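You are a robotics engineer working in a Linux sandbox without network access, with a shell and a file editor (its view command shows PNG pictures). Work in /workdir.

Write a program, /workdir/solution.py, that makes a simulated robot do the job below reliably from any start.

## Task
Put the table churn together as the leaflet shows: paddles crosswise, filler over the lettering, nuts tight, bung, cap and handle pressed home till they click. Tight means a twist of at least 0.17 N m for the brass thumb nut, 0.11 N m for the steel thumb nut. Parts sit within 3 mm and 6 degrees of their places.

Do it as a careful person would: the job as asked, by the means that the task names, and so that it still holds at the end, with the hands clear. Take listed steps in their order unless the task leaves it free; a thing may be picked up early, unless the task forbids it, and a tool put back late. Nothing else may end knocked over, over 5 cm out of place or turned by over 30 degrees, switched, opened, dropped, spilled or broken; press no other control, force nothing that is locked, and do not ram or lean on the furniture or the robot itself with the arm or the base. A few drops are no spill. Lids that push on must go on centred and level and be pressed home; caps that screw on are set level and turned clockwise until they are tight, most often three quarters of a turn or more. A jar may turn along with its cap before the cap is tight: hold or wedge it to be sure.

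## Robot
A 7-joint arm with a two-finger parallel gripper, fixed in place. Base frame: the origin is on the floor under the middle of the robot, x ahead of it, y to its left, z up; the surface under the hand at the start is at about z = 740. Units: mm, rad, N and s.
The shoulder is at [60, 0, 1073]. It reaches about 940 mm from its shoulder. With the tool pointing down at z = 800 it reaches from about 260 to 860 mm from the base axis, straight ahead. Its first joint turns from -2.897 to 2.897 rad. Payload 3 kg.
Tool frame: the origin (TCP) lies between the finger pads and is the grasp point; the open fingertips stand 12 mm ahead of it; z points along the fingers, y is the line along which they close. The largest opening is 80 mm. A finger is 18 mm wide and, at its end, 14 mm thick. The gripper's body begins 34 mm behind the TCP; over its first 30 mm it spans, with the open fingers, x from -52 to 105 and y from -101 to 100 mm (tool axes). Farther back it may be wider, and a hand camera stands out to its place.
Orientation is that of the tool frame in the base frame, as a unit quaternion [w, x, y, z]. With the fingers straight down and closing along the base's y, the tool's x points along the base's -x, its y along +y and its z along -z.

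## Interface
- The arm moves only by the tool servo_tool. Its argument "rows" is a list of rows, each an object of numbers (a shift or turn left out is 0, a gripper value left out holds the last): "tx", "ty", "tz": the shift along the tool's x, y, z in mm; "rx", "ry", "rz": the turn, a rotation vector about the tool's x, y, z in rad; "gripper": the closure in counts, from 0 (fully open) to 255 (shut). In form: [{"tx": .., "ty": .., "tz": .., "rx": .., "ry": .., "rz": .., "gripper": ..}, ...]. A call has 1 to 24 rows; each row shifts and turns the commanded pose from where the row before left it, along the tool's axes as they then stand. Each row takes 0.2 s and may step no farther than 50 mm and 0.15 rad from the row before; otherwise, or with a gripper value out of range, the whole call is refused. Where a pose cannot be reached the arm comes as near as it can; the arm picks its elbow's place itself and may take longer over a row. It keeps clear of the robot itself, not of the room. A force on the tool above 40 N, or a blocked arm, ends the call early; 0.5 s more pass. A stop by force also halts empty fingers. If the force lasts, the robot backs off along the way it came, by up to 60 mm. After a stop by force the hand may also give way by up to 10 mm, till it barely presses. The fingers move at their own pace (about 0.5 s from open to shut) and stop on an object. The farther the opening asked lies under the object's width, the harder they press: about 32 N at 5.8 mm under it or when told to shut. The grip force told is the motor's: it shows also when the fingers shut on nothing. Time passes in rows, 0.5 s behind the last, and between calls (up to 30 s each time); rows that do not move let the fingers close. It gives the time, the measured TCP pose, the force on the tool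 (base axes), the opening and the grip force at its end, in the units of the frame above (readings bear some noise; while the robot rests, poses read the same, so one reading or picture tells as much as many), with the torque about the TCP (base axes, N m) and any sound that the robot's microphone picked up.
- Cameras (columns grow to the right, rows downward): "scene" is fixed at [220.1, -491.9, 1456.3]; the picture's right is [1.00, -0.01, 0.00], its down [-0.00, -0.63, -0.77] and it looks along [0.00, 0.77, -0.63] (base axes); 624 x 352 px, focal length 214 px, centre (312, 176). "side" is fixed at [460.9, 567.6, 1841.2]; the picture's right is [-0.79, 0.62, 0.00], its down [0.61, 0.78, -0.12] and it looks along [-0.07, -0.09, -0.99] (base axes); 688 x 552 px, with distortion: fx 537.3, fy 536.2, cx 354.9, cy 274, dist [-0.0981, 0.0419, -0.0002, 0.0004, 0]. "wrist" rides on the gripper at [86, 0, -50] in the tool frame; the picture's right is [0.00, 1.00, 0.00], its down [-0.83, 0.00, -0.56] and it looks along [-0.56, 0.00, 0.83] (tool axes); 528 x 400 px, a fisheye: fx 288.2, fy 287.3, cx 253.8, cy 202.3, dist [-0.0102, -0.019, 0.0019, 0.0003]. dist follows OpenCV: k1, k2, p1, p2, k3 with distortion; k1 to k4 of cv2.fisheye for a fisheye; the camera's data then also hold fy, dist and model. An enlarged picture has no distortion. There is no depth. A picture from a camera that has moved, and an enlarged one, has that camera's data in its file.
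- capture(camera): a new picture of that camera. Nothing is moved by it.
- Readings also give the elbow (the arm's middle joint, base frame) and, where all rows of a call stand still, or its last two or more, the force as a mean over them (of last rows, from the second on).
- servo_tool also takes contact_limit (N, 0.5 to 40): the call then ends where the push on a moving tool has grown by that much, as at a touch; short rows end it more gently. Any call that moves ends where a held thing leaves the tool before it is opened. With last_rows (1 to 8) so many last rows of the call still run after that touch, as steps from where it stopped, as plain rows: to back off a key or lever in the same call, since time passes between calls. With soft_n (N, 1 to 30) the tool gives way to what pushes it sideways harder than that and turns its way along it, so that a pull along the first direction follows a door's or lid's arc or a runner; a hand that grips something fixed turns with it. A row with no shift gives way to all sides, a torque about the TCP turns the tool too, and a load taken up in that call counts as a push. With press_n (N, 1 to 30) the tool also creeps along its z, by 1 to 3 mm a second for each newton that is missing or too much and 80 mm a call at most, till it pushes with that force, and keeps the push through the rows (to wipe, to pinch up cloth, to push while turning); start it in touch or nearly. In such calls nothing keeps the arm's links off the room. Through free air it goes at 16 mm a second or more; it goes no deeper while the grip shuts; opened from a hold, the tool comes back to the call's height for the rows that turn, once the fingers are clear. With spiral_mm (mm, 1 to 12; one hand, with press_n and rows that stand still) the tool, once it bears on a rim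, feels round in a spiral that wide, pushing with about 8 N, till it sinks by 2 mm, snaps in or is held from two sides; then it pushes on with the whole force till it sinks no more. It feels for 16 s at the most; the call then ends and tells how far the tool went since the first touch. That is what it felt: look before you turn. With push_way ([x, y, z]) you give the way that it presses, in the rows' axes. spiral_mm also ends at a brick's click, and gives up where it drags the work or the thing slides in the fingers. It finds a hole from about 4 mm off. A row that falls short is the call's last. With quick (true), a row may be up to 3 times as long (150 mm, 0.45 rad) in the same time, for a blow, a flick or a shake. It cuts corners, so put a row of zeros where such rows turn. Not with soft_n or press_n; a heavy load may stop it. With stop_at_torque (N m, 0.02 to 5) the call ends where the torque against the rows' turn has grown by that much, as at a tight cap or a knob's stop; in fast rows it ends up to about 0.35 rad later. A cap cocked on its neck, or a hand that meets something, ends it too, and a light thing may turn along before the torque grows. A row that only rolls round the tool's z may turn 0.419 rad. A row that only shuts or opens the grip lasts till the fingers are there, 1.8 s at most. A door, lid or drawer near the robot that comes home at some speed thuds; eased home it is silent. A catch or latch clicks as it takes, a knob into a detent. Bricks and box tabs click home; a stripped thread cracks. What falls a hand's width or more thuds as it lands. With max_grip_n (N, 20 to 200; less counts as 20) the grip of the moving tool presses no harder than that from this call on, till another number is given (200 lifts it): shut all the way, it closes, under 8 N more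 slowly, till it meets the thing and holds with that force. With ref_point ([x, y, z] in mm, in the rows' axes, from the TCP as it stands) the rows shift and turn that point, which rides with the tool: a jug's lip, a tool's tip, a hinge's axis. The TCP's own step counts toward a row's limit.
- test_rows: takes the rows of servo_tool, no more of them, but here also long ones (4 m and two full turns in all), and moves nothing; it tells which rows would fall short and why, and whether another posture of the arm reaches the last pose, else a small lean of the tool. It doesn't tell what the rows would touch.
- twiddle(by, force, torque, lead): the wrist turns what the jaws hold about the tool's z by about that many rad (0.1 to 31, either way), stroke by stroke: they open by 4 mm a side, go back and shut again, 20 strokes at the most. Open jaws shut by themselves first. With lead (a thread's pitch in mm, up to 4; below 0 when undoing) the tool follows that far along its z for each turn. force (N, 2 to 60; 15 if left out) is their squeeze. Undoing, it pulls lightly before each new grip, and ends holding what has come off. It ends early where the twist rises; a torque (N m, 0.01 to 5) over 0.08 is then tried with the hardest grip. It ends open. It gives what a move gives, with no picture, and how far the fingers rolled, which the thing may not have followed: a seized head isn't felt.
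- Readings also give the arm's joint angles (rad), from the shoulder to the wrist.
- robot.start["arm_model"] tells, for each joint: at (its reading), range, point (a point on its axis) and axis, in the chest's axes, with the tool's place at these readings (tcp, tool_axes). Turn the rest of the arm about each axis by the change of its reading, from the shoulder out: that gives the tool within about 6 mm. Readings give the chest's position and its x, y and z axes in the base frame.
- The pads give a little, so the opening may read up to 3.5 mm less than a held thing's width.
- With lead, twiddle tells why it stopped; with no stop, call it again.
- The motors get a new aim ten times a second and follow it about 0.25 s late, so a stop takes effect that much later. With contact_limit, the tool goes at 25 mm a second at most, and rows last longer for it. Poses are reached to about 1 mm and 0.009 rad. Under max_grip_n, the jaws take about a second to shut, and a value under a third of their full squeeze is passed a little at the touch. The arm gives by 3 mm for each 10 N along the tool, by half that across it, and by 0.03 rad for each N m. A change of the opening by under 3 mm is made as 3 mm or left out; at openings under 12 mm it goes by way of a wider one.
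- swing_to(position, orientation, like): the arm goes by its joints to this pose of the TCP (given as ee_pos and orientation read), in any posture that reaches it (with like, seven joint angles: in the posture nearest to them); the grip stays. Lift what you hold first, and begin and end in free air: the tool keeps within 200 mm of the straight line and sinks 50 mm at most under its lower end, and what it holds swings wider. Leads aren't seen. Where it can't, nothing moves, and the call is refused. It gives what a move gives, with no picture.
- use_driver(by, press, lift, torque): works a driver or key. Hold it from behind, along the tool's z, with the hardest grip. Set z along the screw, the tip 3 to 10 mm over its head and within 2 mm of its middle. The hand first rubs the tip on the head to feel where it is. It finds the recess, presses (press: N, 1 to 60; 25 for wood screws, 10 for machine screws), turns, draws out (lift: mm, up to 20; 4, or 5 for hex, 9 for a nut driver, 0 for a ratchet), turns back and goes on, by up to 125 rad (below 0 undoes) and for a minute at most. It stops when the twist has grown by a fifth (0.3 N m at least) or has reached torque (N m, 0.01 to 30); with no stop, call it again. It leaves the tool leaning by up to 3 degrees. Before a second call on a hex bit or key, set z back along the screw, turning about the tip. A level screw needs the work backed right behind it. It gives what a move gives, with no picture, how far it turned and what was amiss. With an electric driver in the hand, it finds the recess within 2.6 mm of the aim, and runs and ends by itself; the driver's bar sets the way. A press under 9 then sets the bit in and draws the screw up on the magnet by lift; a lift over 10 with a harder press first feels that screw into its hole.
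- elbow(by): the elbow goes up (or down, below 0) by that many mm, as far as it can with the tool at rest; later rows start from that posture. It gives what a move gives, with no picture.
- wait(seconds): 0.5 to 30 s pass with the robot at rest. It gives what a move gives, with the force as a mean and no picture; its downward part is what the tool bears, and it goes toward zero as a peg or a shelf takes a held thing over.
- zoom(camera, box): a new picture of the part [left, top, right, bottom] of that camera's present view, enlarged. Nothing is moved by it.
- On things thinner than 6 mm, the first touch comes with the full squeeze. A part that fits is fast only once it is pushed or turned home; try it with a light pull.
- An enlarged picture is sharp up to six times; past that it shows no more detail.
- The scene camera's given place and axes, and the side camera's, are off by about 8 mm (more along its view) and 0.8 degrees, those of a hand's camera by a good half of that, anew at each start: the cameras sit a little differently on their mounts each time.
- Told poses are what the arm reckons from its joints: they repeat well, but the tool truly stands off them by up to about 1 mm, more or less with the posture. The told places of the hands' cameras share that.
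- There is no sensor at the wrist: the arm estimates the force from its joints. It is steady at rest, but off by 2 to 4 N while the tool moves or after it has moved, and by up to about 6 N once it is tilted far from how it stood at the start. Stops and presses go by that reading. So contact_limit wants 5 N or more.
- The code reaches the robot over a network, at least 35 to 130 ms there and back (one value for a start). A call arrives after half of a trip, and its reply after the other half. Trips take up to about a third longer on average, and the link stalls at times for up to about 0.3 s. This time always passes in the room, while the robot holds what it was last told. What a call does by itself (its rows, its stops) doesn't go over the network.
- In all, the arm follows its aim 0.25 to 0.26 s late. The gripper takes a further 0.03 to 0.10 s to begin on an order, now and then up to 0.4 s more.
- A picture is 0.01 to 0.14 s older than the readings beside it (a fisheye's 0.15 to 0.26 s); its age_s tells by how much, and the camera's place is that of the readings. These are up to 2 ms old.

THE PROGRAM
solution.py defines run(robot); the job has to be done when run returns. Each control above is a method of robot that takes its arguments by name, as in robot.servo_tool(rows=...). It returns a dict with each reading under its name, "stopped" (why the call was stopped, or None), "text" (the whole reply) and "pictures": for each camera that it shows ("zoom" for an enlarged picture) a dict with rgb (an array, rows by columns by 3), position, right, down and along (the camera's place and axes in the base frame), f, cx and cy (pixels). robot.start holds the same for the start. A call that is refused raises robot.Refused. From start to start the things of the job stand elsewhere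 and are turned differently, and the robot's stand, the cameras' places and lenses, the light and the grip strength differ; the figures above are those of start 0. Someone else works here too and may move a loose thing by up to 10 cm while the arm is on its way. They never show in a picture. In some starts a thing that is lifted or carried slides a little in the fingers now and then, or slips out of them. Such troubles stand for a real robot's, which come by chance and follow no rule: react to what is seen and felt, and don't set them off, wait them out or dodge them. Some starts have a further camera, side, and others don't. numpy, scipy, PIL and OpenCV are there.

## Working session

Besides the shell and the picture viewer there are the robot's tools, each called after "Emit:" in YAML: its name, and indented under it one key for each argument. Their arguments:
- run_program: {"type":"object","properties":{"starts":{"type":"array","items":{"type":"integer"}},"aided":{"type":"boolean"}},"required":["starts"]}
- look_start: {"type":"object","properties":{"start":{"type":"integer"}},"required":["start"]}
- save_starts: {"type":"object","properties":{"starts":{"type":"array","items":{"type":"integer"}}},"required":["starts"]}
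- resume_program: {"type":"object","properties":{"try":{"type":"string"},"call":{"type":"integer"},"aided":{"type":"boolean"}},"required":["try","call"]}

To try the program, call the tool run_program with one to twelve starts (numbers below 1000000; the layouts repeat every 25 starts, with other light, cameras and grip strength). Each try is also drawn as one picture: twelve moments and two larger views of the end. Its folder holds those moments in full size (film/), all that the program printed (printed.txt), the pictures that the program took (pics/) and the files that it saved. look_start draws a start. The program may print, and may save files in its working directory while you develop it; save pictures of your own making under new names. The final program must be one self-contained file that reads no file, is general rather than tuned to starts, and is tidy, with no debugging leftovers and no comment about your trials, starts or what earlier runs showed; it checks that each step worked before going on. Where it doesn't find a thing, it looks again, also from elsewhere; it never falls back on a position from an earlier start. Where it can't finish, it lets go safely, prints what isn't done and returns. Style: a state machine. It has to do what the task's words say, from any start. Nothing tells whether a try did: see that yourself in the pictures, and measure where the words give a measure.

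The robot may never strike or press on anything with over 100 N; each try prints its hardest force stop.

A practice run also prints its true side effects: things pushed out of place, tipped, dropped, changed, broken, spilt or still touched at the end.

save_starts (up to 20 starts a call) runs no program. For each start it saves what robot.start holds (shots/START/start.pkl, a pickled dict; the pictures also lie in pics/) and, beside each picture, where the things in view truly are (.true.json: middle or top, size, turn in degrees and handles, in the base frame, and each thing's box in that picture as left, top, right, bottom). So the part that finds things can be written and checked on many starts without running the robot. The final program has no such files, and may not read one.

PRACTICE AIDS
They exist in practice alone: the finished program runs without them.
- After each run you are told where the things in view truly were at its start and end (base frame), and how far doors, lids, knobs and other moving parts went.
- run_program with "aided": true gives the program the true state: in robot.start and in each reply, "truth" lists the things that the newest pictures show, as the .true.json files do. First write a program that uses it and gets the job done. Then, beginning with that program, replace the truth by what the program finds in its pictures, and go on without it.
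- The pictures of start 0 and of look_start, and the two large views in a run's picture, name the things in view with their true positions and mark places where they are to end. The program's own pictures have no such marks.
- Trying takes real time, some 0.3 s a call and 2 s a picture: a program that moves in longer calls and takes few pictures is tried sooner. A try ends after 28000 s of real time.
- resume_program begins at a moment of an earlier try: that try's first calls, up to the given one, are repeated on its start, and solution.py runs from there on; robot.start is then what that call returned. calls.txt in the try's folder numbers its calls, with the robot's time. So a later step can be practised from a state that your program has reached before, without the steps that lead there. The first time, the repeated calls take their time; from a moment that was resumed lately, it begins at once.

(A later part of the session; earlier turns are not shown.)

View /workdir/runs/043_start117/film.png

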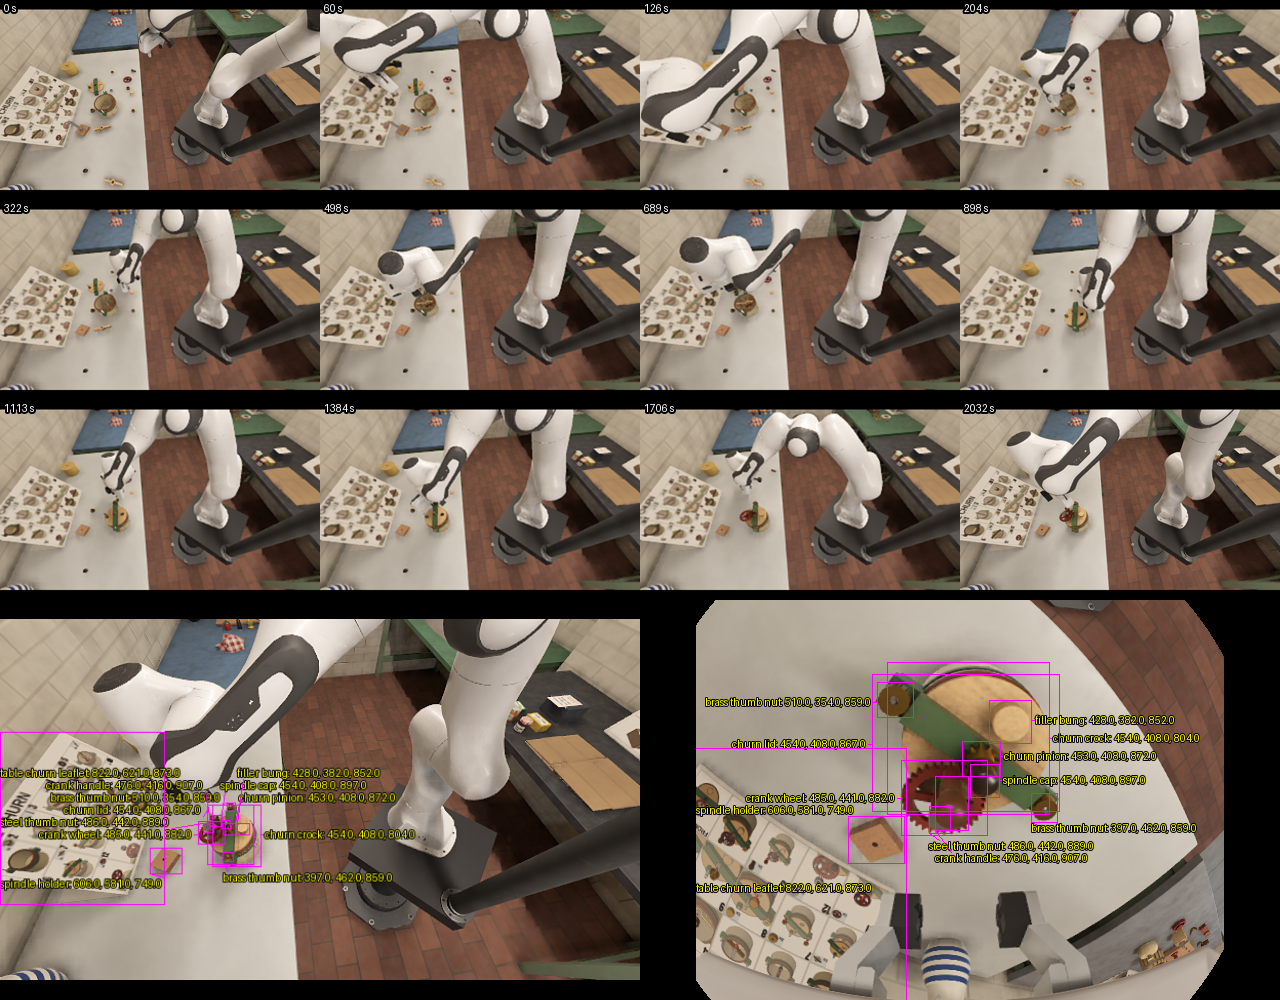

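```bash
cd /workdir; wc -l src/*; cat src/p6_job.py
```

```text
   109 src/p0_base.py
   301 src/p1_shapes.py
   198 src/p2_vision.py
   297 src/p3_arm.py
   136 src/p4_parts.py
   146 src/p5_table.py
   962 src/p6_job.py
  2149 total
# ---------------------------------------------------------------- the job

class State(Enum):
    SURVEY = auto()
    STUDY_CROCK = auto()
    NEXT_STEP = auto()
    FIND = auto()
    SHIFT_CHURN = auto()
    RESTAGE = auto()
    PICK = auto()
    MOUNT = auto()
    SECURE = auto()
    CHECK = auto()
    CENTRE_SPINDLE = auto()
    REWORK = auto()
    RECOVER = auto()
    FINISH = auto()
    END = auto()


PLAY = 9.0      # how much wider than a part the fingers open
HOVER = 45.0
ATTEMPTS = 10   # at one step
UPRIGHT = 0.25  # the tilt up to which a part counts as standing


def backed_off(tool, distance):
    return shifted(tool, -distance * tool[:3, 2])


@dataclass
class Grasp:
    tool: np.ndarray
    width: float
    cost: float


def awkwardness(tool):
    return (4 * abs(to_polar(tool)[3] - 0.4) + 0.4 * max(0, stretch(tool) - 670) + 30 * tilt_of(tool @ DOWN) ** 2
            + 25 * max(0, 0.25 - wrist_angles(tool)[0]))


def top_grips(kind, frame):
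    """The tool poses that take a standing part from straight above."""
    return [frame @ turn(Z, a) @ pose((-kind.grip[0], 0, kind.grip[1])) @ DOWN for a in around(kind.grip_turns)]


def pinchings(kind, frame):
    """Grasps in reach with the fingers closing level on enough of the part, and the hand clear of the table."""
    upright = tilt_of(frame) < UPRIGHT
    for pinch in kind.pinches:
        face = apply(frame, pinch.points())
        across = np.cross(Z, frame[:3, 2]) if pinch.axis is None else frame[:3, :3] @ pinch.axis
        if abs(across[2]) > 0.72:
            continue
        play, floor = (spaced(-pinch.play, pinch.play, 0.17), pinch.floor) if upright else ([0], 0)
        yaws = [np.arctan2(across[1], across[0]) + side * QUARTER + a for side in (-1, 1) for a in play]
        ways = product(around(36) if np.linalg.norm(across) < 0.2 else yaws, spaced(-0.96, 0.96, 0.08), (3,) if upright else (3, 9))
        for yaw, lean, short in ways:
            centred = backed_off(pointing_down(face.mean(0), yaw, lean), short)
            shoulder = TABLE + floor + TIPS * np.cos(lean) + 9 * abs(np.sin(lean))
            centred[2, 3] += max(0, 2.1 - height_over_table(centred, OPEN), floor and 3 + shoulder - centred[2, 3])
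            if not in_reach(centred):
                continue
            cost = awkwardness(centred) + 3 * short
            for aside in (0, -3, 3, -6, 6) if not upright else (0, -5, 5) if abs(lean) < 0.2 else (0,):
                tool = shifted(centred, aside * heading(yaw))
                x, _, z = apply(inverse(tool), face).T
                on_pads = face[(abs(x) < 8.5) & (abs(z - 3) < 8)]
                if len(on_pads) and (hold := np.linalg.norm(np.ptp(on_pads, axis=0))) > 4.5:
                    yield Grasp(tool, pinch.width, cost + 5 * max(0, 10 - hold) + abs(aside))


def righted(kind, frame, closing):
    """The poses nearer to upright that a turn about the fingers' closing axis gives, with their costs."""
    def raised(way, short=0.0):
        angle = np.arctan2(np.cross(way, Z) @ closing, way[2])
        return pose(axes=rotation((angle - np.sign(angle) * min(short, abs(angle))) * closing)) @ frame, 200 * short

    axis = frame[:3, 2]
    if kind is SPINDLE:
        return []
    if abs(axis @ closing) > 0.7:
        return [raised(side * frame[:3, 0]) for side in (-1, 1) if kind is PADDLE and abs(frame[2, 0]) < 0.7]
    if axis[2] < -0.6:
        return [raised(side * np.cross(closing, axis), short) for side in (-1, 1) for short in (0, 0.12, 0.24)]
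    return [raised(axis, short) for short in ((0, 0.08, 0.16) if kind is HANDLE else (0, 0.1, 0.2, 0.3))]


def settled(kind, frame):
    """The pose that a part takes when it is let go on the table."""
    tilt, middle = tilt_of(frame), pose(apply(frame, kind.shape.middle))
    pitch = min([0, *[pitch for pitch, _ in kind.falls]], key=lambda pitch: abs(pitch - tilt))
    return on_table(kind, middle @ turn(unit(np.cross(Z, frame[:3, 2])), pitch - tilt) @ inverse(middle) @ frame)


def room_between(points, cloud):
    return cKDTree(cloud).query(points)[0].min()


def within_reach(crock):
    """Whether the upright hand gets to all seats of a churn that stands in that pose."""
    ends = apply(crock, [(-STUD_X, 0, 0), (STUD_X, 0, 0), (0, -POST_Y, 0), (0, POST_Y, 0)])
    return all(370 < distance_out(end) < 786 for end in ends)


def carry(things, change):
    for thing in things:
        thing.frame = rigid(change @ thing.frame)


def box_round(point, half):
    return point + half * np.array([(a, b, c) for a in (-1, 1) for b in (-1, 1) for c in (-1, 1)])


def outline(shape, frame, margin):
    points = apply(frame, shape.cloud)
    return np.vstack([points + sign * margin * way for way in (X, Y) for sign in (-1, 1)])


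class Job:
    def __init__(self, robot):
        self.arm = Arm(robot)
        self.things = []
        self.scenery = np.zeros((0, 3))
        self.table = self.white = self.pads = None
        self.index = 0          # of the step in hand
        self.part = None        # the thing that this step mounts
        self.held = None        # its pose in the tool frame while it is gripped
        self.grasp = self.landing = None
        self.attempts = self.moves = self.surveys = 0
        self.calibrated = False

    def run(self, state=State.SURVEY):
        while state is not State.END:
            try:
                state = getattr(self, state.name.lower())()
            except Trouble as trouble:
                print(f'{self.step.name}: {trouble}')
                state = State.RECOVER

    # ------------------------------------------------------------ what is known

    @property
    def step(self):
        return STEPS[min(self.index, len(STEPS) - 1)]

    def first(self, kind):
        return next(t for t in self.things if t.kind is kind)

    def on_churn(self, kind):
        return next((t for t in self.things if t.mounted and t.kind is kind), None)

    def churn(self):
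        return [t for t in self.things if t.mounted]

    def on_spindle(self):
        return [t for t in self.churn() if t.kind in (SPINDLE, PADDLE, COLLAR, PINION, CAP)]

    def threaded(self):
        """The spindle, if the step's part goes on it: it passes between the fingers and is no obstacle."""
        return [self.on_churn(SPINDLE)] if self.step.base is SPINDLE else []

    def resting(self, *without):
        return [t for t in self.things if t not in without and (self.held is None or t is not self.part)]

    def cloud(self, *without):
        return np.vstack([self.scenery, *[t.cloud for t in self.resting(*without)]])

    def in_the_way(self, thing):
        """The other things near enough to hide some of this one."""
        return [(t.kind.shape, t.frame) for t in self.resting(thing) if np.linalg.norm(t.place - thing.place) < 250]

    # ------------------------------------------------------------ choosing poses

    def load(self):
        return None if self.held is None else apply(self.held, self.part.kind.shape.cloud)

    def go(self, goal):
        self.arm.travel(goal, self.cloud(), self.load())

    def ranked(self, tools, width, cloud, rise=HOVER, least=2.5):
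        """The grasps that the hand can reach and leave backward without touching anything, best first."""
        grasps = []
        for tool in tools:
            if in_reach(tool) and clearance(tool, width + PLAY, cloud) >= least and in_reach(backed_off(tool, rise)):
                room = min(clearance(backed_off(tool, back), width + PLAY, cloud) for back in spaced(0, rise, 25))
                if room >= least:
                    grasps.append(Grasp(tool, width, awkwardness(tool) + 3 * max(0, 12 - room)))
        return sorted(grasps, key=lambda grasp: grasp.cost)

    def seats(self):
        """The poses in which the step's part may sit on the churn."""
        step = self.step
        base = self.on_churn(step.base).frame
        seat = base @ pose(step.seat)
        if step.kind is PADDLE:
            first = self.on_churn(PADDLE)
            along = yaw_of(first.frame) + QUARTER if first else yaw_of(self.on_churn(CROCK).frame)
            seat = seat @ turn(Z, QUARTER * round((along - yaw_of(base)) / QUARTER))
        if step.kind is WHEEL:
            return [seat @ turn(Z, a - QUARTER) for a in (0.45, 0.6)]
        return [seat @ turn(Z, a) for a in around(step.kind.symmetry or 24)]

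    def mounting_poses(self, held, least=0.5):
        step = self.step
        tools = [standing(seat[:3, 3] + step.proud * Z, yaw_of(seat)) @ inverse(held) for seat in self.seats()]
        return self.ranked(tools, step.kind.width, self.cloud(self.part, *self.threaded()), step.entry - step.seat[2] - step.proud + 10, least)

    def is_free(self, grasp, cloud):
        return bool(self.ranked([grasp.tool], grasp.width, cloud, 25))

    def direct_grasp(self, frame):
        """The best grasp of the part in that pose that also serves to mount it, if there is one."""
        kind, cloud, grasps = self.part.kind, self.cloud(self.part, *self.threaded()), []
        if tilt_of(frame) < UPRIGHT:
            for lean in (0, -0.25, 0.25) if kind is SPINDLE else (0,):
                grasps += self.ranked([tool @ turn(Y, lean) for tool in top_grips(kind, frame)], kind.width, cloud)
        elif kind is SPINDLE:
            grasps = [g for g in pinchings(kind, frame) if g.tool[:3, 2] @ frame[:3, 2] < -0.6 and self.is_free(g, cloud)]
            grasps.sort(key=lambda grasp: grasp.cost + 100 * grasp.tool[:3, 2] @ frame[:3, 2])
        return next((grasp for grasp in grasps if self.mounting_poses(inverse(grasp.tool) @ frame, 1.5)), None)

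    def free_spots(self):
        """Places in easy reach where the part may be set down, the roomiest first."""
        shape, ring = self.part.kind.shape, np.array([heading(a) for a in around(16)])
        size = np.linalg.norm(shape.cloud - shape.middle, axis=1).max()
        spots = np.array([place_at(a, r) for a in spaced(-1.3, 2.1, 0.05) for r in spaced(440, 760, 20)])
        spots = spots[~self.table.cover(spots[:, None] + max(65, 0.8 * size) * ring).any(1)]
        rooms = cKDTree(self.cloud(self.part)[:, :2]).query(spots[:, :2])[0] - size
        costs = [abs(distance_out(spot) - 590) + 0.3 * np.linalg.norm(spot - self.part.place) for spot in spots]
        chosen = []
        for spot in spots[np.argsort(costs - 5 * np.minimum(rooms, 80) - 10 * np.minimum(rooms, 0))]:
            if len(chosen) < 10 and all(np.linalg.norm(spot - other) > 40 for other in chosen):
                chosen.append(spot)
        return chosen

    def landings(self, attitude, held, width, spots):
        """Poses on the table in which the hand can leave a part that it holds in that attitude."""
        kind, cloud = self.part.kind, self.cloud(self.part)
        centred = on_table(kind, shifted(attitude, -apply(attitude, kind.shape.middle)))
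        for spot in spots:
            tools = [standing((*spot[:2], 3), a) @ centred @ inverse(held) for a in around(16)]
            tools = [tool for tool in tools if in_reach(tool, least=(0.1, 0.1))]
            ends = (shifted(end.tool @ held, -3 * Z) for end in self.ranked(tools, width, cloud, 25))
            yield from islice((end for end in ends if room_between(apply(end, kind.shape.cloud), cloud) > 10), 0, 8, 2)

    def set_downs(self, frame, spots, right_it):
        """Grasps of the part in that pose, each with a pose on the table to which it brings the part."""
        kind, options, attitudes = self.part.kind, [], {}
        for grasp in pinchings(kind, frame):
            closing, held = tuple(grasp.tool[:3, 1].round(6)), inverse(frame) @ grasp.tool
            if closing not in attitudes:
                choices = righted(kind, frame, np.array(closing)) if right_it else [(frame, 0)]
                attitudes[closing] = [(on_table(kind, attitude), cost) for attitude, cost in choices]
            for attitude, cost in attitudes[closing]:
                tool = attitude @ held
                if tool[2, 2] < -0.5 and height_over_table(tool, OPEN) > -1:
                    options.append((cost + grasp.cost + 30 * tilt_of(tool @ DOWN) ** 2, grasp, attitude))
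        options.sort(key=lambda option: option[0])
        cloud = np.vstack([self.cloud(self.part), apply(frame, kind.shape.cloud)])
        for _, grasp, attitude in islice((option for option in options if self.is_free(option[1], cloud)), 6):
            for end in islice(self.landings(attitude, inverse(grasp.tool) @ frame, grasp.width, spots), 12):
                yield grasp, end

    def plan_restaging(self):
        """A grasp and a new pose on the table, from which the part can be mounted or righted further."""
        if self.part.kind is SPINDLE and tilt_of(self.part.frame) < 0.5:
            return None
        spots = self.free_spots()
        for right_it in [True] * int(tilt_of(self.part.frame) > UPRIGHT) + [False]:
            for grasp, end in islice(self.set_downs(self.part.frame, spots, right_it), 24):
                rest = settled(self.part.kind, end)
                if self.direct_grasp(rest) or tilt_of(rest) > 0.5 and next(self.set_downs(rest, spots[:3], True), None):
                    return grasp, end
        return None

    def lug_grasps(self):
        """The free grasps on the churn's two lugs, by which it can be slid over the table."""
        width, height = (26, LID_SEAT + TIPS + 1) if self.on_churn(LID) else (17.6, RIM + 2)
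        crock = self.on_churn(CROCK).frame
        tools = [crock @ standing((side * (STUD_X + 1), 0, height), a) @ DOWN for side in (-1, 1) for a in (0, np.pi)]
        return self.ranked(tools, width, self.cloud())

    def plan_shift(self):
        """A grasp on a lug and the shortest slide that brings the churn into reach and makes room for the part."""
        churn, crock, grasps = self.churn(), self.on_churn(CROCK), self.lug_grasps()
        cloud, inward = self.cloud(*churn), bearing(crock.place) + np.pi
        for length, angle in product((20, 35, 47, 70, 100, 140), sorted(wrapped(around(16)), key=abs)):
            shift, body = length * heading(inward + angle), crock.cloud
            if (not within_reach(shifted(crock.frame, shift)) or self.table.cover(body + 1.3 * shift).mean() > 0.05
                    or min(room_between(body + share * shift, cloud) for share in (0.5, 1)) < 9):
                continue
            carry(churn, pose(shift))
            free = [g for g in grasps if self.ranked([shifted(g.tool, shift)], g.width, self.cloud())]
            helps = free and (self.direct_grasp(self.part.frame) or self.plan_restaging())
            carry(churn, pose(-shift))
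            if helps:
                return free[0], shift
        raise Trouble('there is no way to take the part and mount it')

    def look_at(self, points, distance, yaw, slant, others=()):
< truncated lines 312-675 >
...       views.append(arm.look(np.vstack([box_round(peg, 22), box_round(top, (50, 50, 5))]), (step.kind.shape, self.held)))
        if not self.measure_churn(views):
            raise Trouble('the churn is not where it was seen')
        if step.base is SPINDLE and not self.measure_spindle(base, views):
            raise Trouble('the spindle is not seen')
        if step.kind is LID:
            self.measure_spindle(self.on_churn(SPINDLE), views)
        if step.base is WHEEL and not self.measure_wheel(views):
            raise Trouble('the wheel is not seen')
        return views

    def way_in(self, views):
        """The part's poses from just over its peg or hole to where the fingers leave it."""
        step, now, spindle = self.step, self.arm.tool @ self.held, self.on_churn(SPINDLE)
        seat = min(self.seats(), key=lambda frame: gap(frame, now)[1])
        seat = standing(seat[:3, 3], yaw_of(seat if step.kind.symmetry else now))
        rise = (step.entry - step.seat[2]) * Z
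        if step.kind is BRASS_NUT:
            lid = [(LID.shape, self.on_churn(LID).frame)]
            seat = shifted(fit(views, STUD, shifted(seat, rise), (0.6, 0.6, FIXED, FIXED, FIXED, FIXED), lid)[0], -rise)
        first, last = shifted(seat, rise + 3 * Z), shifted(seat, step.proud * Z)
        if step.base is SPINDLE or step.kind is LID:
            first[:2, 3] = apply(spindle.frame, SPINDLE_LENGTH * Z)[:2]
            last[:2, 3] = (self.on_churn(LID) or self.on_churn(CROCK)).place[:2]
        if spindle is None or self.on_churn(LID):
            return [first, last]
        return [first, shifted(first, -13 * Z), pose((*last[:2, 3], first[2, 3] - 13), last[:3, :3]), last]

    def insert(self, last):
        """Feels down to that pose; where the hand bears too high, it pushes harder and then feels round for the hole."""
        arm, slides, firmly = self.arm, self.step.finish is Finish.SLIDE, False
        for _ in range(10 if self.step.kind is WHEEL else 6):
            arm.feel(shifted(last, (0 if slides else -7) * Z), 13 if firmly else 7)
            proud = arm.tool[2, 3] - last[2, 3]
            if proud < -4 and not arm.clicks:
                raise Trouble('the part does not bear on its seat')
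            if proud < 3:
                return
            if self.step.kind is WHEEL and proud < 10:
                last, firmly = spun(last, 0.035), False
                arm.move(spun(shifted(arm.tool, 4 * Z), 0.035), speed=3)
                continue
            if firmly:
                arm.call('servo_tool', rows=[{}] * 3, press_n=8.0, spiral_mm=4.0, push_way=(-arm.tool[2, :3]).tolist())
                if arm.tool[2, 3] - last[2, 3] < 3:
                    return
                last = pose((*arm.tool[:2, 3], last[2, 3]), last[:3, :3])
            firmly = not firmly
        raise Trouble('the part does not go on')

    def mount(self):
        """Puts the part on its peg or into its hole; a leaning spindle is caught by its tip and drawn upright first."""
        step, arm = self.step, self.arm
        tools = self.mounting_poses(self.held)
        if not tools:
            raise Trouble('the seat is out of reach')
        way = self.way_in(self.sight(tools[0].tool))
        first, *between, last = (frame @ inverse(self.held) for frame in way)
        arm.move(shifted(first, max(arm.tool[2, 3] - first[2, 3], 10) * Z), rest=1)
        arm.move(shifted(first, 6 * Z), speed=12)
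        arm.move(first, speed=4)
        if any(arm.feel(tool) for tool in between):
            raise Trouble("the part misses the spindle's tip")
        arm.clicks = 0
        self.insert(last)
        if step.finish is Finish.PRESS:
            arm.push()
        if step.kind is CAP:
            arm.move(pose((*last[:2, 3], arm.tool[2, 3]), last[:3, :3]), speed=2)
        self.let_go()
        self.note_mounted(way[-1])
        arm.rise(step.entry - step.seat[2] - step.proud + 25)
        return State.SECURE

    def note_mounted(self, frame):
        """Takes the part to be on the seat nearest to that pose; the lid stands the spindle upright."""
        part, spindle = self.part, self.on_churn(SPINDLE)
        if part.kind is LID:
            carry(self.on_spindle(), standing((*frame[:2, 3], spindle.place[2]), yaw_of(spindle.frame)) @ inverse(spindle.frame))
        part.frame = min(self.seats(), key=lambda seat: gap(seat, frame)[1])
        part.mounted, part.slack = True, self.step.proud - 1.2

    def let_go(self):
        self.part.frame = self.arm.tool @ self.held
        self.held = None
        self.arm.grip(self.grasp.width + PLAY)

    def stroke(self, nut):
        """The tool poses along the longest clockwise turn that the open fingers can make round the nut."""
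        height = max(nut.place[2] + 4.5, self.on_churn(LID).place[2] + BAR_TOP + 4) + TIPS
        cloud, runs = self.cloud(nut), [[]]
        for twist in np.arange(3.3, -1.8, -0.1):
            tool = pointing_down((*nut.place[:2], height), bearing(nut.place) + twist)
            free = in_reach(tool) and clearance(tool, nut.kind.width + 14, cloud) > 3
            runs.append(runs[-1][-20:] + [tool] if free else [])
        best = max(runs, key=lambda run: 30 * len(run) - sum(awkwardness(tool) for tool in run) / 10)
        if len(best) < 4:
            raise Trouble('there is no room to turn the nut')
        return best

    def reach_round(self, nut):
        """Brings the open fingers round the nut where it is now; gives the pose at which a stroke starts, and its angle."""
        self.follow_churn()
        arm, tools = self.arm, self.stroke(nut)
        start, inward = tools[0], self.on_churn(LID).place - nut.place
        entry = max(tools, key=lambda tool: abs(tool[:3, 1] @ inward)) if nut.kind is BRASS_NUT else start
        arm.grip(nut.kind.width + NUT_PLAY)
        self.go(shifted(entry, 30 * Z))
        arm.move(entry, speed=8)
        if nut.kind is BRASS_NUT:
            if not arm.feel(shifted(entry, -8 * Z), 5, 0.6):
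                raise Trouble("the lid's bar is not felt")
            start = shifted(start, (arm.tool[2, 3] + 0.9 - start[2, 3]) * Z)
            arm.move(pose(start[:3, 3], entry[:3, :3]))
        return start, 0.1 * (len(tools) - 1)

    def screw(self, nut, torque):
        """Spins the nut down till it nearly bears and, given a torque, turns it tighter than that."""
        arm, (start, sweep) = self.arm, self.reach_round(nut)
        while nut.slack > sweep / (4 * np.pi):
            nut.slack -= sweep / (2 * np.pi)
            arm.spin(start, sweep, nut.kind.width)
        arm.grip(nut.kind.width + NUT_PLAY)
        if torque:
            self.tighten(nut, start, sweep, torque)
        arm.rise(30)

    def tighten(self, nut, start, sweep, torque):
        """Strokes till the twist passes the torque, then one harder; a hand that is drawn aside is set anew."""
        for _ in range(round(2 * np.pi * 4 / sweep)):
            tight = self.twist(nut, start, sweep, 1.15 * torque)
            if gap(self.arm.tool, start)[0] > 4:
                self.arm.rise(30)
                start, sweep = self.reach_round(nut)
            if tight:
                self.twist(nut, start, sweep, 1.45 * torque)
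                return
        raise Trouble('the nut does not get tight')

    def twist(self, nut, start, sweep, torque):
        """One stroke on a nut that may get tight; tells whether the twist rose to the torque."""
        self.arm.follow(straight(self.arm.tool, start))
        stopped = self.arm.call('twiddle', by=sweep, force=25.0, torque=torque, lead=0.05)['stopped']
        if stopped and 'torque asked' not in stopped:
            raise Trouble(f'the nut was not turned: {stopped}')
        if self.arm.opening < nut.kind.width:
            raise Trouble('the nut is not between the fingers')
        return bool(stopped)

    def press(self, part):
        """Pushes on the top of a part that has not clicked in the grip, with the shut fingertips."""
        arm, top = self.arm, apply(part.frame, part.kind.shape.high[2] * Z) + TIPS * Z
        tools = self.ranked([pointing_down(top, a) for a in around(24)], -PLAY, self.cloud(part))
        if not tools:
            raise Trouble('there is no room to press the part')
        tool = min(tools, key=lambda grasp: grasp.cost + 5 * gap(grasp.tool, arm.tool)[1]).tool
        self.go(shifted(tool, 30 * Z))
        arm.grip(0)
        arm.move(shifted(tool, (self.step.entry - self.step.seat[2] + 3) * Z), speed=8)
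        arm.feel(shifted(tool, -5 * Z), 5)
        arm.push()
        arm.move(shifted(tool, 30 * Z), speed=6, rest=0)
        if not arm.clicks:
            raise Trouble('the part has not clicked')

    def fellows(self):
        """The step's part, then the mounted one of the same kind if there is one."""
        return [self.part] + [t for t in self.churn() if t.kind is self.part.kind and t is not self.part]

    def secure(self):
        step = self.step
        if step.finish is Finish.PRESS and not self.arm.clicks:
            self.follow_churn()
            self.press(self.part)
        if step.finish in (Finish.RUN_DOWN, Finish.TIGHTEN):
            for nut in self.fellows():
                self.screw(nut, step.torque)
        return State.CHECK

    def inspect(self, thing, yaw):
        """The pose in which a mounted thing is seen from two sides near its place, or None."""
        kind, spindle, covered = thing.kind, self.on_churn(SPINDLE), self.on_churn(LID)
        points = outline(kind.shape, thing.frame, 14)
        if not covered:
            points = np.vstack([points, outline(SPINDLE.shape, spindle.frame, 14)])
        distance = 150 + 0.8 * np.ptp(points, axis=0).max()
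        views = [self.look_at(points, distance, yaw + a, 0.6 if covered else 0.35) for a in (0, 1.0)]
        if not covered and not self.measure_spindle(spindle, views):
            return None
        if kind is SPINDLE:
            return thing.frame
        starts = [thing.frame @ standing(h * Z, a) for h in (0, 2, 4, 7, -2) for a in (spaced(-0.3, 0.3, 0.06) if kind.symmetry else [0])]
        frame, agreed = locate(views, kind.shape, starts, 3, (2, 2, 3, 0.03, 0.03, 0.3 if kind.symmetry else FIXED), self.in_the_way(thing))
        return frame if agreed >= SURE else None

    def examine(self, thing):
        """Where the thing is seen near its place, if at all, and whether it sits there; in doubt it looks from other sides."""
        yaw, seen = yaw_of(self.arm.tool @ DOWN) + 0.8 * self.attempts, None
        allowed = 6 if self.step.finish is Finish.PRESS and self.arm.clicks else 3
        for side in (0, 2.1, -2.1):
            if (frame := self.inspect(thing, yaw + side)) is not None:
                seen, error = frame, inverse(thing.frame) @ frame
                turned = abs(yaw_of(error)) if thing.kind in (PADDLE, LID) else 0
                if np.linalg.norm(error[:3, 3]) < allowed and max(tilt_of(error), turned) < 0.1:
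                    return seen, True
        return seen, False

    def check(self):
        """Goes on only if the spindle is seen upright, and the part, with its fellow if it has one, at its place."""
        view = self.follow_churn()
        if self.on_churn(CAP) and np.linalg.norm(self.measure_lean(view)) > 2.8:
            return State.CENTRE_SPINDLE
        for thing in self.fellows():
            seen, seated = self.examine(thing)
            if not seated:
                raise Trouble(f'the {thing.kind.name} is not seen at its place')
            if thing.kind is WHEEL:
                thing.frame = seen
        self.index += 1
        return State.NEXT_STEP

    def centre_spindle(self):
        """Draws a spindle that has been pushed aside upright by its cap, turning it by half a tooth to mesh the gears."""
        arm, cap = self.arm, self.on_churn(CAP)
        self.attempts += 1
        grasps = self.ranked(top_grips(CAP, cap.frame), CAP.width, self.cloud(cap, self.on_churn(SPINDLE)))
        if not grasps or self.attempts > ATTEMPTS:
            raise Trouble('the spindle leans')
        arm.grip(CAP.width + PLAY)
        self.go(backed_off(grasps[0].tool, HOVER))
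        self.close_on(grasps[0])
        arm.move(spun(pose((*self.on_churn(LID).place[:2], arm.tool[2, 3]), arm.tool[:3, :3]), np.pi / 12), speed=1)
        arm.grip(CAP.width + PLAY)
        arm.rise(HOVER)
        return State.CHECK

    def rework(self):
        """For a part left on the churn: secures it again, takes it off again, or looks for it on the table."""
        part, finish = self.part, self.step.finish
        self.follow_churn()
        seen, seated = self.examine(part)
        if seen is None:
            self.things.remove(part)
            return State.SURVEY
        if seated or finish in (Finish.RUN_DOWN, Finish.TIGHTEN) or finish is Finish.PRESS and self.attempts % 3:
            return State.SECURE
        part.frame, part.mounted = seen, False
        return State.FIND

    def get_clear(self):
        """Lifts the hand, with the part if the fingers still hold it, and else with them open."""
        arm = self.arm
        arm.call('wait', seconds=1.5)
        if self.held is None or abs(arm.opening - self.grasp.width) > 5:
            self.held = None
            arm.grip(max(arm.opening, self.grasp.width + PLAY if self.grasp else 0))
        elif self.at_churn():
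            self.lift()
        arm.move(drawn_in(shifted(arm.tool, np.clip(TABLE + 260 - arm.tool[2, 3], 0, 100) * Z), FULL_STRETCH), speed=10, rest=0)

    def recover(self):
        """Gets the hand clear and empty, then tries again with the part where it is, or looks for it anew."""
        self.attempts += 1
        if self.attempts > ATTEMPTS:
            return State.FINISH
        self.get_clear()
        part = self.part
        if self.held is not None:
            if part.kind is not SPINDLE or tilt_of(part.frame) > 0.5:
                self.put_back()
            self.follow_churn()
            return State.FIND if self.held is None else State.MOUNT
        if part and part.mounted and part not in self.things and part.kind in self.missing():
            self.things.append(part)
        if part in self.things and part.mounted:
            return State.REWORK
        if part in self.things:
            self.things.remove(part)
        return State.SURVEY

    def finish(self):
        """Leaves the hand empty and clear of everything, and tells what is not done."""
        for action in (self.put_back, self.lower_here):
            with suppress(Trouble):
                self.get_clear()
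            with suppress(Trouble):
                if self.held is not None:
                    action()
        with suppress(Trouble):
            self.get_clear()
        undone = [step.name for step in STEPS[self.index:]]
        print(f'Not done: {", ".join(undone)}.' if undone else 'The churn is put together.')
        return State.END


def run(robot):
    Job(robot).run()
```

```bash
cd /workdir; sed -n 312,676p src/p6_job.py
```

```text
                return arm.look(points, None if self.held is None else (self.part.kind.shape, self.held))
        raise Trouble('there is no place to look from')

    # ------------------------------------------------------------ taking stock

    def sweep(self, shift):
        """Wide pictures from straight above: a near ring all round, then a far ring over the table."""
        arm, views = self.arm, []

        def stand(distance, angle):
            return arm.viewpoint(place_at(angle, distance), 400, angle + QUARTER, 0.05)

        def ring(distance, angles):
            for angle in sorted(angles, reverse=bool(bearing(arm.tool[:3, 3]) > np.mean(angles))):
                self.go(stand(distance, angle))
                views.append(arm.look())

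        arm.grip(OPEN)
        arm.unwind()
        ring(570, np.linspace(-0.9, 1.8, 6) + shift)
        self.white = table_white(views)
        table = TableMap(views, self.white)
        ring(760, [a for a in spaced(-1.2, 2.0, 0.4) + shift if table.cover(box_round(place_at(a, 650), 60)).mean() < 0.6])
        return views

    def missing(self):
        kinds = [CROCK, HOLDER] + [step.kind for step in STEPS]
        for thing in self.things:
            kinds.remove(thing.kind)
        return kinds

    def identify(self, patches, kinds=None):
        """Looks closely at each patch and shares the kinds out among them: by default all that are missing but the spindle."""
        kinds = kinds or [kind for kind in self.missing() if kind is not SPINDLE]
        known = [(t.kind.shape, t.frame) for t in self.things]
        frames, scores = {}, np.zeros((len(patches), len(kinds)))
        for row, patch in enumerate(patches):
            area, centre = len(patch) * TableMap.CELL ** 2, patch.mean(0)
            fitting = [kind for kind in dict.fromkeys(kinds) if 0.55 * kind.area - 200 < area < 4 * kind.area + 1500 * self.surveys ** 2]
            if fitting:
                size = max(12 + np.abs(patch - centre).max(), 105 * (SPINDLE in kinds))
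                points = box_round(centre + 0.4 * size * Z, np.array([1, 1, 0.5]) * size)
                view = self.look_at(points, 380, bearing(centre) + 0.8, 0.35, known)
            for kind in fitting:
                frame, score = recognise(view, kind, patch, self.white, known, self.surveys > 1)
                if self.surveys > 1 and 0.3 < score < 0.6:
                    frame, score = self.confirm(view, kind, frame, known)
                frames[row, kind], scores[row, [k is kind for k in kinds]] = frame, score
        for row, column in zip(*linear_sum_assignment(scores ** 2, maximize=True)):
            if scores[row, column] > 0.36:
                self.things.append(Thing(kinds[column], frames[row, kinds[column]], kinds[column] is CROCK))
                self.table.explain(self.things[-1])

    def confirm(self, view, kind, frame, known):
        """Fits a doubtful find anew in a closer view from another side; unless that bears it out well, it counts for nothing."""
        closer = self.look_at(outline(kind.shape, frame, 25), 340, yaw_of(view.tool @ DOWN) - QUARTER, 0.35, known)
        frame, agreed = locate_part([closer], kind, [frame, on_table(kind, frame)], 5, freedom(kind, frame), known)
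        return frame, (agreed > SURE + 0.05) * agreed * tint_match(closer, kind, frame, self.white)

    def find_spindle(self):
        """Looks for the spindle in its holder, in its bearing and then on the table."""
        holder, crock = self.first(HOLDER), self.on_churn(CROCK)
        for spindle in (Thing(SPINDLE, shifted(holder.frame, HOLDER_FLOOR * Z)), Thing(SPINDLE, shifted(crock.frame, FOOT * Z), True)):
            self.things.append(spindle)
            if not self.calibrated:
                return
            points, yaw = outline(SPINDLE.shape, spindle.frame, 35), bearing(spindle.place) + 0.8 * self.attempts
            if self.measure_spindle(spindle, [self.look_at(points, 270, yaw + a, 0.35) for a in (0, 1.0)]):
                self.part = spindle
                return
            self.things.remove(spindle)
        self.identify(self.table.patches() + self.table.patches(at_edges=True), [SPINDLE])

    def follow_churn(self):
        """Measures the churn in a picture from above and gives that; if it has been moved, it is first sought from farther up."""
        def seen(half, distance, reach, swing):
            top, yaw = self.on_churn(CROCK).place + RIM * Z, yaw_of(self.arm.tool @ DOWN) + 0.8 * self.attempts
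            view = self.look_at(box_round(top, np.array([half, half, 12])), distance, yaw, 0.1)
            return self.measure_churn([view], reach, swing) and view

        view = seen(90, 250, 12, 0.2) or seen(200, 400, 130, QUARTER) and seen(90, 250, 12, 0.2)
        if not view:
            raise Trouble('the churn is not found')
        return view

    # ------------------------------------------------------------ measuring

    def measure_loose(self, thing, views, reach=7.0):
        """Fits a thing that lies near where it was last seen; of several views, the last is the nearest."""
        kind, others = thing.kind, self.in_the_way(thing)
        if kind is SPINDLE and tilt_of(thing.frame) < 0.5:
            return self.measure_spindle(thing, views)
        spread, middle = freedom(kind, thing.frame), standing(apply(thing.frame, kind.shape.middle), 0)
        starts = [middle @ turn(Z, a) @ inverse(middle) @ thing.frame for a in (spaced(-0.28, 0.28, 0.04) if spread[5] > FIXED else [0])]
        frame, agreed = locate_part(views, kind, starts, reach, spread, others)
        if agreed < SURE and len(views) > 1:
            frame, agreed = locate_part(views[-1:], kind, [frame], 4, spread, others)
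        if agreed >= SURE:
            thing.frame = frame
        return agreed >= SURE

    def measure_spindle(self, spindle, views):
        """Fits the spindle, which leans and turns about its foot in holder or bearing."""
        stand, floor = (self.on_churn(CROCK), FOOT) if spindle.mounted else (self.first(HOLDER), HOLDER_FLOOR)
        if not spindle.mounted and not self.measure_loose(stand, views):
            return False
        upright = standing((*stand.place[:2], TABLE + floor), yaw_of(spindle.frame))
        foot = pose(apply(upright, 12 * Z))
        shape, others = SPINDLE.shape, self.in_the_way(spindle)
        frame, agreed = upright, 0.0
        for play in (0.025,) if self.on_churn(LID) else (0.06, 0.14):
            if agreed < SURE + 0.08:
                leans = spaced(-1.2 * play, 1.2 * play, max(0.012, play / 8))
                starts = [foot @ pose(axes=rotation((a, b, 0))) @ inverse(foot) @ spun(upright, c)
                          for a in leans for b in leans for c in SPINDLE.turns(24)]
                found = locate(views, shape, starts, 1.0, (0.5, 0.5, 0.5, play, play, 1.0), others, count=5, pivot=foot)
                frame, agreed = max((frame, agreed), found, key=lambda item: item[1])
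        if agreed >= SURE:
            frame = frame @ turn(Z, -QUARTER * round(yaw_of(inverse(spindle.frame) @ frame) / QUARTER))
            carry(self.on_spindle() if spindle.mounted else [spindle], frame @ inverse(spindle.frame))
        return agreed >= SURE

    def measure_wheel(self, views):
        """Fits the wheel, which turns on its post."""
        wheel = self.on_churn(WHEEL)
        starts = [spun(wheel.frame, a) for a in around(60)]
        frame, agreed = locate_part(views, WHEEL, starts, 1.0, (0.6, 0.6, 0.6, 0.01, 0.01, 1.0), self.in_the_way(wheel))
        if agreed >= SURE:
            wheel.frame = frame
        return agreed >= SURE

    def measure_lean(self, view):
        """Fits the cap in a picture from above, and gives its way back to the lid's middle."""
        cap, middle = self.on_churn(CAP), self.on_churn(LID).place[:2]
        start = pose((*middle, cap.place[2]))
        frame, agreed = locate([view], CAP.shape, [start], 9, (FREE, FREE, 0.5, 0.001, 0.001, FIXED), self.in_the_way(cap))
        cap.frame = pose((*frame[:2, 3], cap.place[2])) if agreed >= SURE else start
        return start[:3, 3] - cap.place

    def measure_held(self):
        """Fits the part between the fingers."""
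        kind, tool = self.part.kind, self.arm.tool
        view = self.arm.look(outline(kind.shape, tool @ self.held, 5))
        tool = view.tool
        prior = tool @ self.held
        starts = [tool @ turn(Y, a) @ self.held for a in (0, -0.06, 0.06, -0.14, 0.14)]
        spin = 0.1 if kind.symmetry else FIXED
        frame, agreed = locate([view], kind.shape, starts, 5.0, (0.6, 0.6, 1.0, 0.015, 0.05, spin), (),
                               (tool[:3, 1], tool[:3, 2]), pivot=tool, prior=prior)
        if agreed >= SURE:
            self.held = inverse(tool) @ frame
        return agreed >= SURE

    def measure_churn(self, views, reach=6.0, swing=0.08):
        """Fits the churn by its lid or crock and moves all that is mounted along with it."""
        body = self.on_churn(LID) or self.on_churn(CROCK)
        place = (*body.place[:2], TABLE + LID_SEAT * (body.kind is LID))
        starts = [standing(place, yaw_of(body.frame) + a) for a in spaced(-swing, swing, 0.04)]
        frame, agreed = locate(views, body.kind.shape, starts, reach, (FREE, FREE, 0.5, 0.001, 0.001, 1.0), self.in_the_way(body))
        if agreed >= SURE:
            carry(self.churn(), frame @ inverse(body.frame))
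        return agreed >= SURE

    # ------------------------------------------------------------ states

    def survey(self):
        """Maps the table and finds each thing that is not known or no longer where it was."""
        views = self.sweep(0.13 * (self.surveys % 3))
        self.surveys += 1
        if not self.calibrated:
            self.pads = pad_view(views)
            calibrate_on_pads(self.pads)
        self.table = TableMap(views, self.white)
        if self.on_churn(CROCK):
            self.follow_churn()
        gone = [t for t in self.things if not t.mounted and self.table.cover(t.cloud).mean() < 0.6]
        self.things = [t for t in self.things if t not in gone]
        for thing in self.things:
            self.table.explain(thing)
        self.identify([patch for patch in self.table.patches()[::-1] if len(patch) > 1000])
        self.identify(self.table.patches() + [footprint(t) for t in gone if not self.table.cover(t.cloud).any()])
        self.identify(self.table.patches(at_edges=True)[::-1])
        self.scenery = self.table.scenery()
        if self.missing() == [SPINDLE]:
            self.find_spindle()
        if self.missing():
            raise Trouble(f'not found: {", ".join(kind.name for kind in self.missing())}')
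        if not self.calibrated:
            return State.STUDY_CROCK
        return State.SECURE if self.part in self.churn() else State.FIND

    def study_crock(self):
        """Calibrates the camera on the fingers and the crock, and finds the side with the lettering."""
        arm, crock = self.arm, self.on_churn(CROCK)
        near = yaw_of(crock.frame) + QUARTER
        near += np.pi * (abs(wrapped(near - bearing(crock.place))) > QUARTER)
        points = outline(CROCK.shape, crock.frame, 8)
        views = [self.look_at(points, 255, near + a, slant) for a, slant in ((0, 0.9), (1.9, 0.6), (-1.9, 0.1))]
        starts = [spun(crock.frame, a) for a in np.linspace(-0.1, 0.1, 5)]
        frame, _ = locate(views[-1:], CROCK.shape, starts, 14, others=self.in_the_way(crock))
        crock.frame, agreed = calibrate(views, self.pads, CROCK.shape, frame)
        if agreed < SURE:
            raise Trouble('the crock is not where it was seen')
        sides = [crock.frame, spun(crock.frame, np.pi)]
        blue = [max([share for view in views if (share := lettering(view, side, self.in_the_way(crock))) is not None],
                    default=None) for side in sides]
        if blue == [None, None]:
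            raise Trouble("the crock's sides are not seen")
        crock.frame = sides[np.argmax([0.03 if share is None else share for share in blue])]
        self.calibrated = True
        return State.NEXT_STEP

    def next_step(self):
        if self.index == len(STEPS):
            return State.FINISH
        self.attempts, self.moves, self.part = 0, 0, None
        return State.FIND

    def find(self):
        """Chooses the part, and how to take it: at once, after setting it down anew or after sliding the churn."""
        self.part = min((t for t in self.things if t.kind is self.step.kind and not t.mounted), key=lambda t: distance_out(t.place))
        self.moves += 1
        if self.moves > 16:
            print(f'{self.step.name}: the part does not come to stand well')
            return State.FINISH
        if not within_reach(self.on_churn(CROCK).frame):
            return State.SHIFT_CHURN
        self.grasp = self.direct_grasp(self.part.frame)
        if self.grasp:
            return State.PICK
        self.grasp, self.landing = self.plan_restaging() or (None, None)
        return State.RESTAGE if self.grasp else State.SHIFT_CHURN

    def close_on(self, grasp):
        """Moves in along the fingers and shuts them."""
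        arm = self.arm
        arm.move(backed_off(grasp.tool, 25), rest=1)
        arm.move(grasp.tool, speed=8)
        reached = arm.tool
        arm.grip(0)
        if not -4 < arm.opening - grasp.width < 1.5:
            raise Trouble(f'the fingers closed to {arm.opening} mm')
        return reached

    def shift_churn(self):
        """Slides the churn by a lug."""
        arm = self.arm
        self.follow_churn()
        self.grasp, shift = self.plan_shift()
        arm.grip(self.grasp.width + PLAY)
        self.go(backed_off(self.grasp.tool, HOVER))
        self.close_on(self.grasp)
        arm.move(shifted(arm.tool, shift), speed=4)
        carry(self.churn(), pose(shift))
        arm.grip(self.grasp.width + PLAY)
        arm.move(backed_off(arm.tool, HOVER), speed=10, rest=0)
        self.follow_churn()
        return State.FIND

    def take(self):
        """Measures the part, a lying one from above too, and grips and lifts it, unless it lies the other way round."""
        part, arm, grasp, before = self.part, self.arm, self.grasp, self.part.frame
        points = outline(part.kind.shape, before, 35 if part.kind is SPINDLE else 10)
        arm.grip(grasp.width + PLAY)
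        views = [self.look_at(points, 300, yaw_of(grasp.tool @ DOWN), 0.1, self.in_the_way(part))] if tilt_of(before) > 0.5 else []
        self.go(shifted(backed_off(grasp.tool, 25), (HOVER - 25) * Z))
        if not self.measure_loose(part, [*views, arm.look(points)]):
            raise Trouble('the part is not where it was seen')
        if gap(before, part.frame)[1] > 1:
            return False
        tool = part.frame @ inverse(before) @ grasp.tool
        if part.kind is not SPINDLE or tilt_of(before) > 0.5:
            tool = spun(pose((*tool[:2, 3], grasp.tool[2, 3]), grasp.tool[:3, :3]), yaw_of(part.frame @ inverse(before)))
        self.held = inverse(self.close_on(Grasp(tool, grasp.width, 0))) @ part.frame
        self.lift()
        return True

    def at_churn(self):
        """Whether the held part is on the churn or just over it."""
        offset = (self.arm.tool @ self.held)[:3, 3] - self.on_churn(CROCK).place
        return np.hypot(*offset[:2]) < 95 and offset[2] < FOOT + SPINDLE_LENGTH

    def churn_stands(self):
        """Whether one picture from where the hand is shows the churn standing on the table."""
        points = box_round(self.on_churn(CROCK).place + RIM * Z, np.array([70, 70, 20]))
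        return self.measure_churn([self.arm.look(points, (self.part.kind.shape, self.held))])

    def lift(self):
        """Lifts the held part a little; one that sticks or brings the churn along is left where it was."""
        arm, part, start, at_churn = self.arm, self.part, self.arm.tool, self.at_churn()
        way = (start @ self.held)[:3, 2] if tilt_of(start @ self.held) < UPRIGHT else Z
        watched = at_churn and self.churn_stands()
        if arm.feel(shifted(start, 30 * way), 12, 3) or watched and not self.churn_stands():
            arm.feel(start, 28, 1.5)
            self.let_go()
            if at_churn:
                self.note_mounted(part.frame)
            raise Trouble('the part is stuck')

    def put_down(self, end):
        """Sets the held part on the table in that pose and backs off."""
        arm, part = self.arm, self.part
        self.go(shifted(end @ inverse(self.held), 30 * Z))
        if self.measure_held() and part.kind.symmetry == 0:
            end = end @ turn(Z, yaw_of(inverse(end) @ arm.tool @ self.held))
        tool = end @ inverse(self.held)
        arm.move(shifted(tool, max(8, 5 - height_over_table(tool, arm.opening)) * Z), speed=10)
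        arm.feel(shifted(tool, -6 * Z), 5)
        arm.move(shifted(arm.tool, 1.2 * Z), rest=2)
        self.let_go()
        part.frame = settled(part.kind, part.frame)
        arm.move(backed_off(arm.tool, 25), speed=8, rest=0)
        arm.move(shifted(arm.tool, 30 * Z), rest=0)

    def put_back(self):
        """Sets the held part down as it was taken up, on a free spot."""
        end = next(self.landings(self.part.frame, self.held, self.grasp.width, self.free_spots()[self.attempts % 4:]), None)
        if end is None:
            raise Trouble('there is no room to set the part down')
        self.put_down(end)

    def lower_here(self):
        """Lets go of the held part where it first touches on its way straight down."""
        self.arm.feel(shifted(self.arm.tool, -height_over_table(self.arm.tool, OPEN) * Z), 5, 2)
        self.let_go()

    def restage(self):
        """Sets the part down again, nearer to upright or in easier reach."""
        if self.take():
            self.put_down(self.landing)
        return State.FIND

    def pick(self):
        return State.MOUNT if self.take() else State.FIND

    def sight(self, tool):
        """Measures the held part and its seat from both sides of the pose from which it will go on."""
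        step, arm, views = self.step, self.arm, []
        base = self.on_churn(step.base)
        peg = apply(base.frame, (*step.seat[:2], step.entry))
        body = self.on_churn(LID) or self.on_churn(CROCK)
        height = peg[2] + 18 - (tool @ self.held)[2, 3]
        if step.kind is SPINDLE:
            height += 95
        back, aside = (75, 50) if step.kind is LID else (0, 30)
        stands = [shifted(tool, height * Z + tool[:3, :3] @ (-back, side * aside, 0)) for side in (-1, 1)]
        stands.sort(key=lambda stand: gap(stand, arm.tool)[0])
        for stand in stands:
            while clearance(stand, arm.opening, self.cloud(), self.load()) < 13:
                stand = shifted(stand, 5 * Z)
            self.go(drawn_in(stand, FULL_STRETCH))
            if views and not self.measure_held():
                raise Trouble('the part is not seen between the fingers')
            top = apply(body.frame, (0, 0, RIM if body.kind is CROCK else BAR_TOP))
            views.append(arm.look(np.vstack([box_round(peg, 22), box_round(top, (50, 50, 5))]), (step.kind.shape, self.held)))
        if not self.measure_churn(views):
            raise Trouble('the churn is not where it was seen')
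        if step.base is SPINDLE and not self.measure_spindle(base, views):
            raise Trouble('the spindle is not seen')
        if step.kind is LID:
            self.measure_spindle(self.on_churn(SPINDLE), views)
        if step.base is WHEEL and not self.measure_wheel(views):
            raise Trouble('the wheel is not seen')
        return views
```

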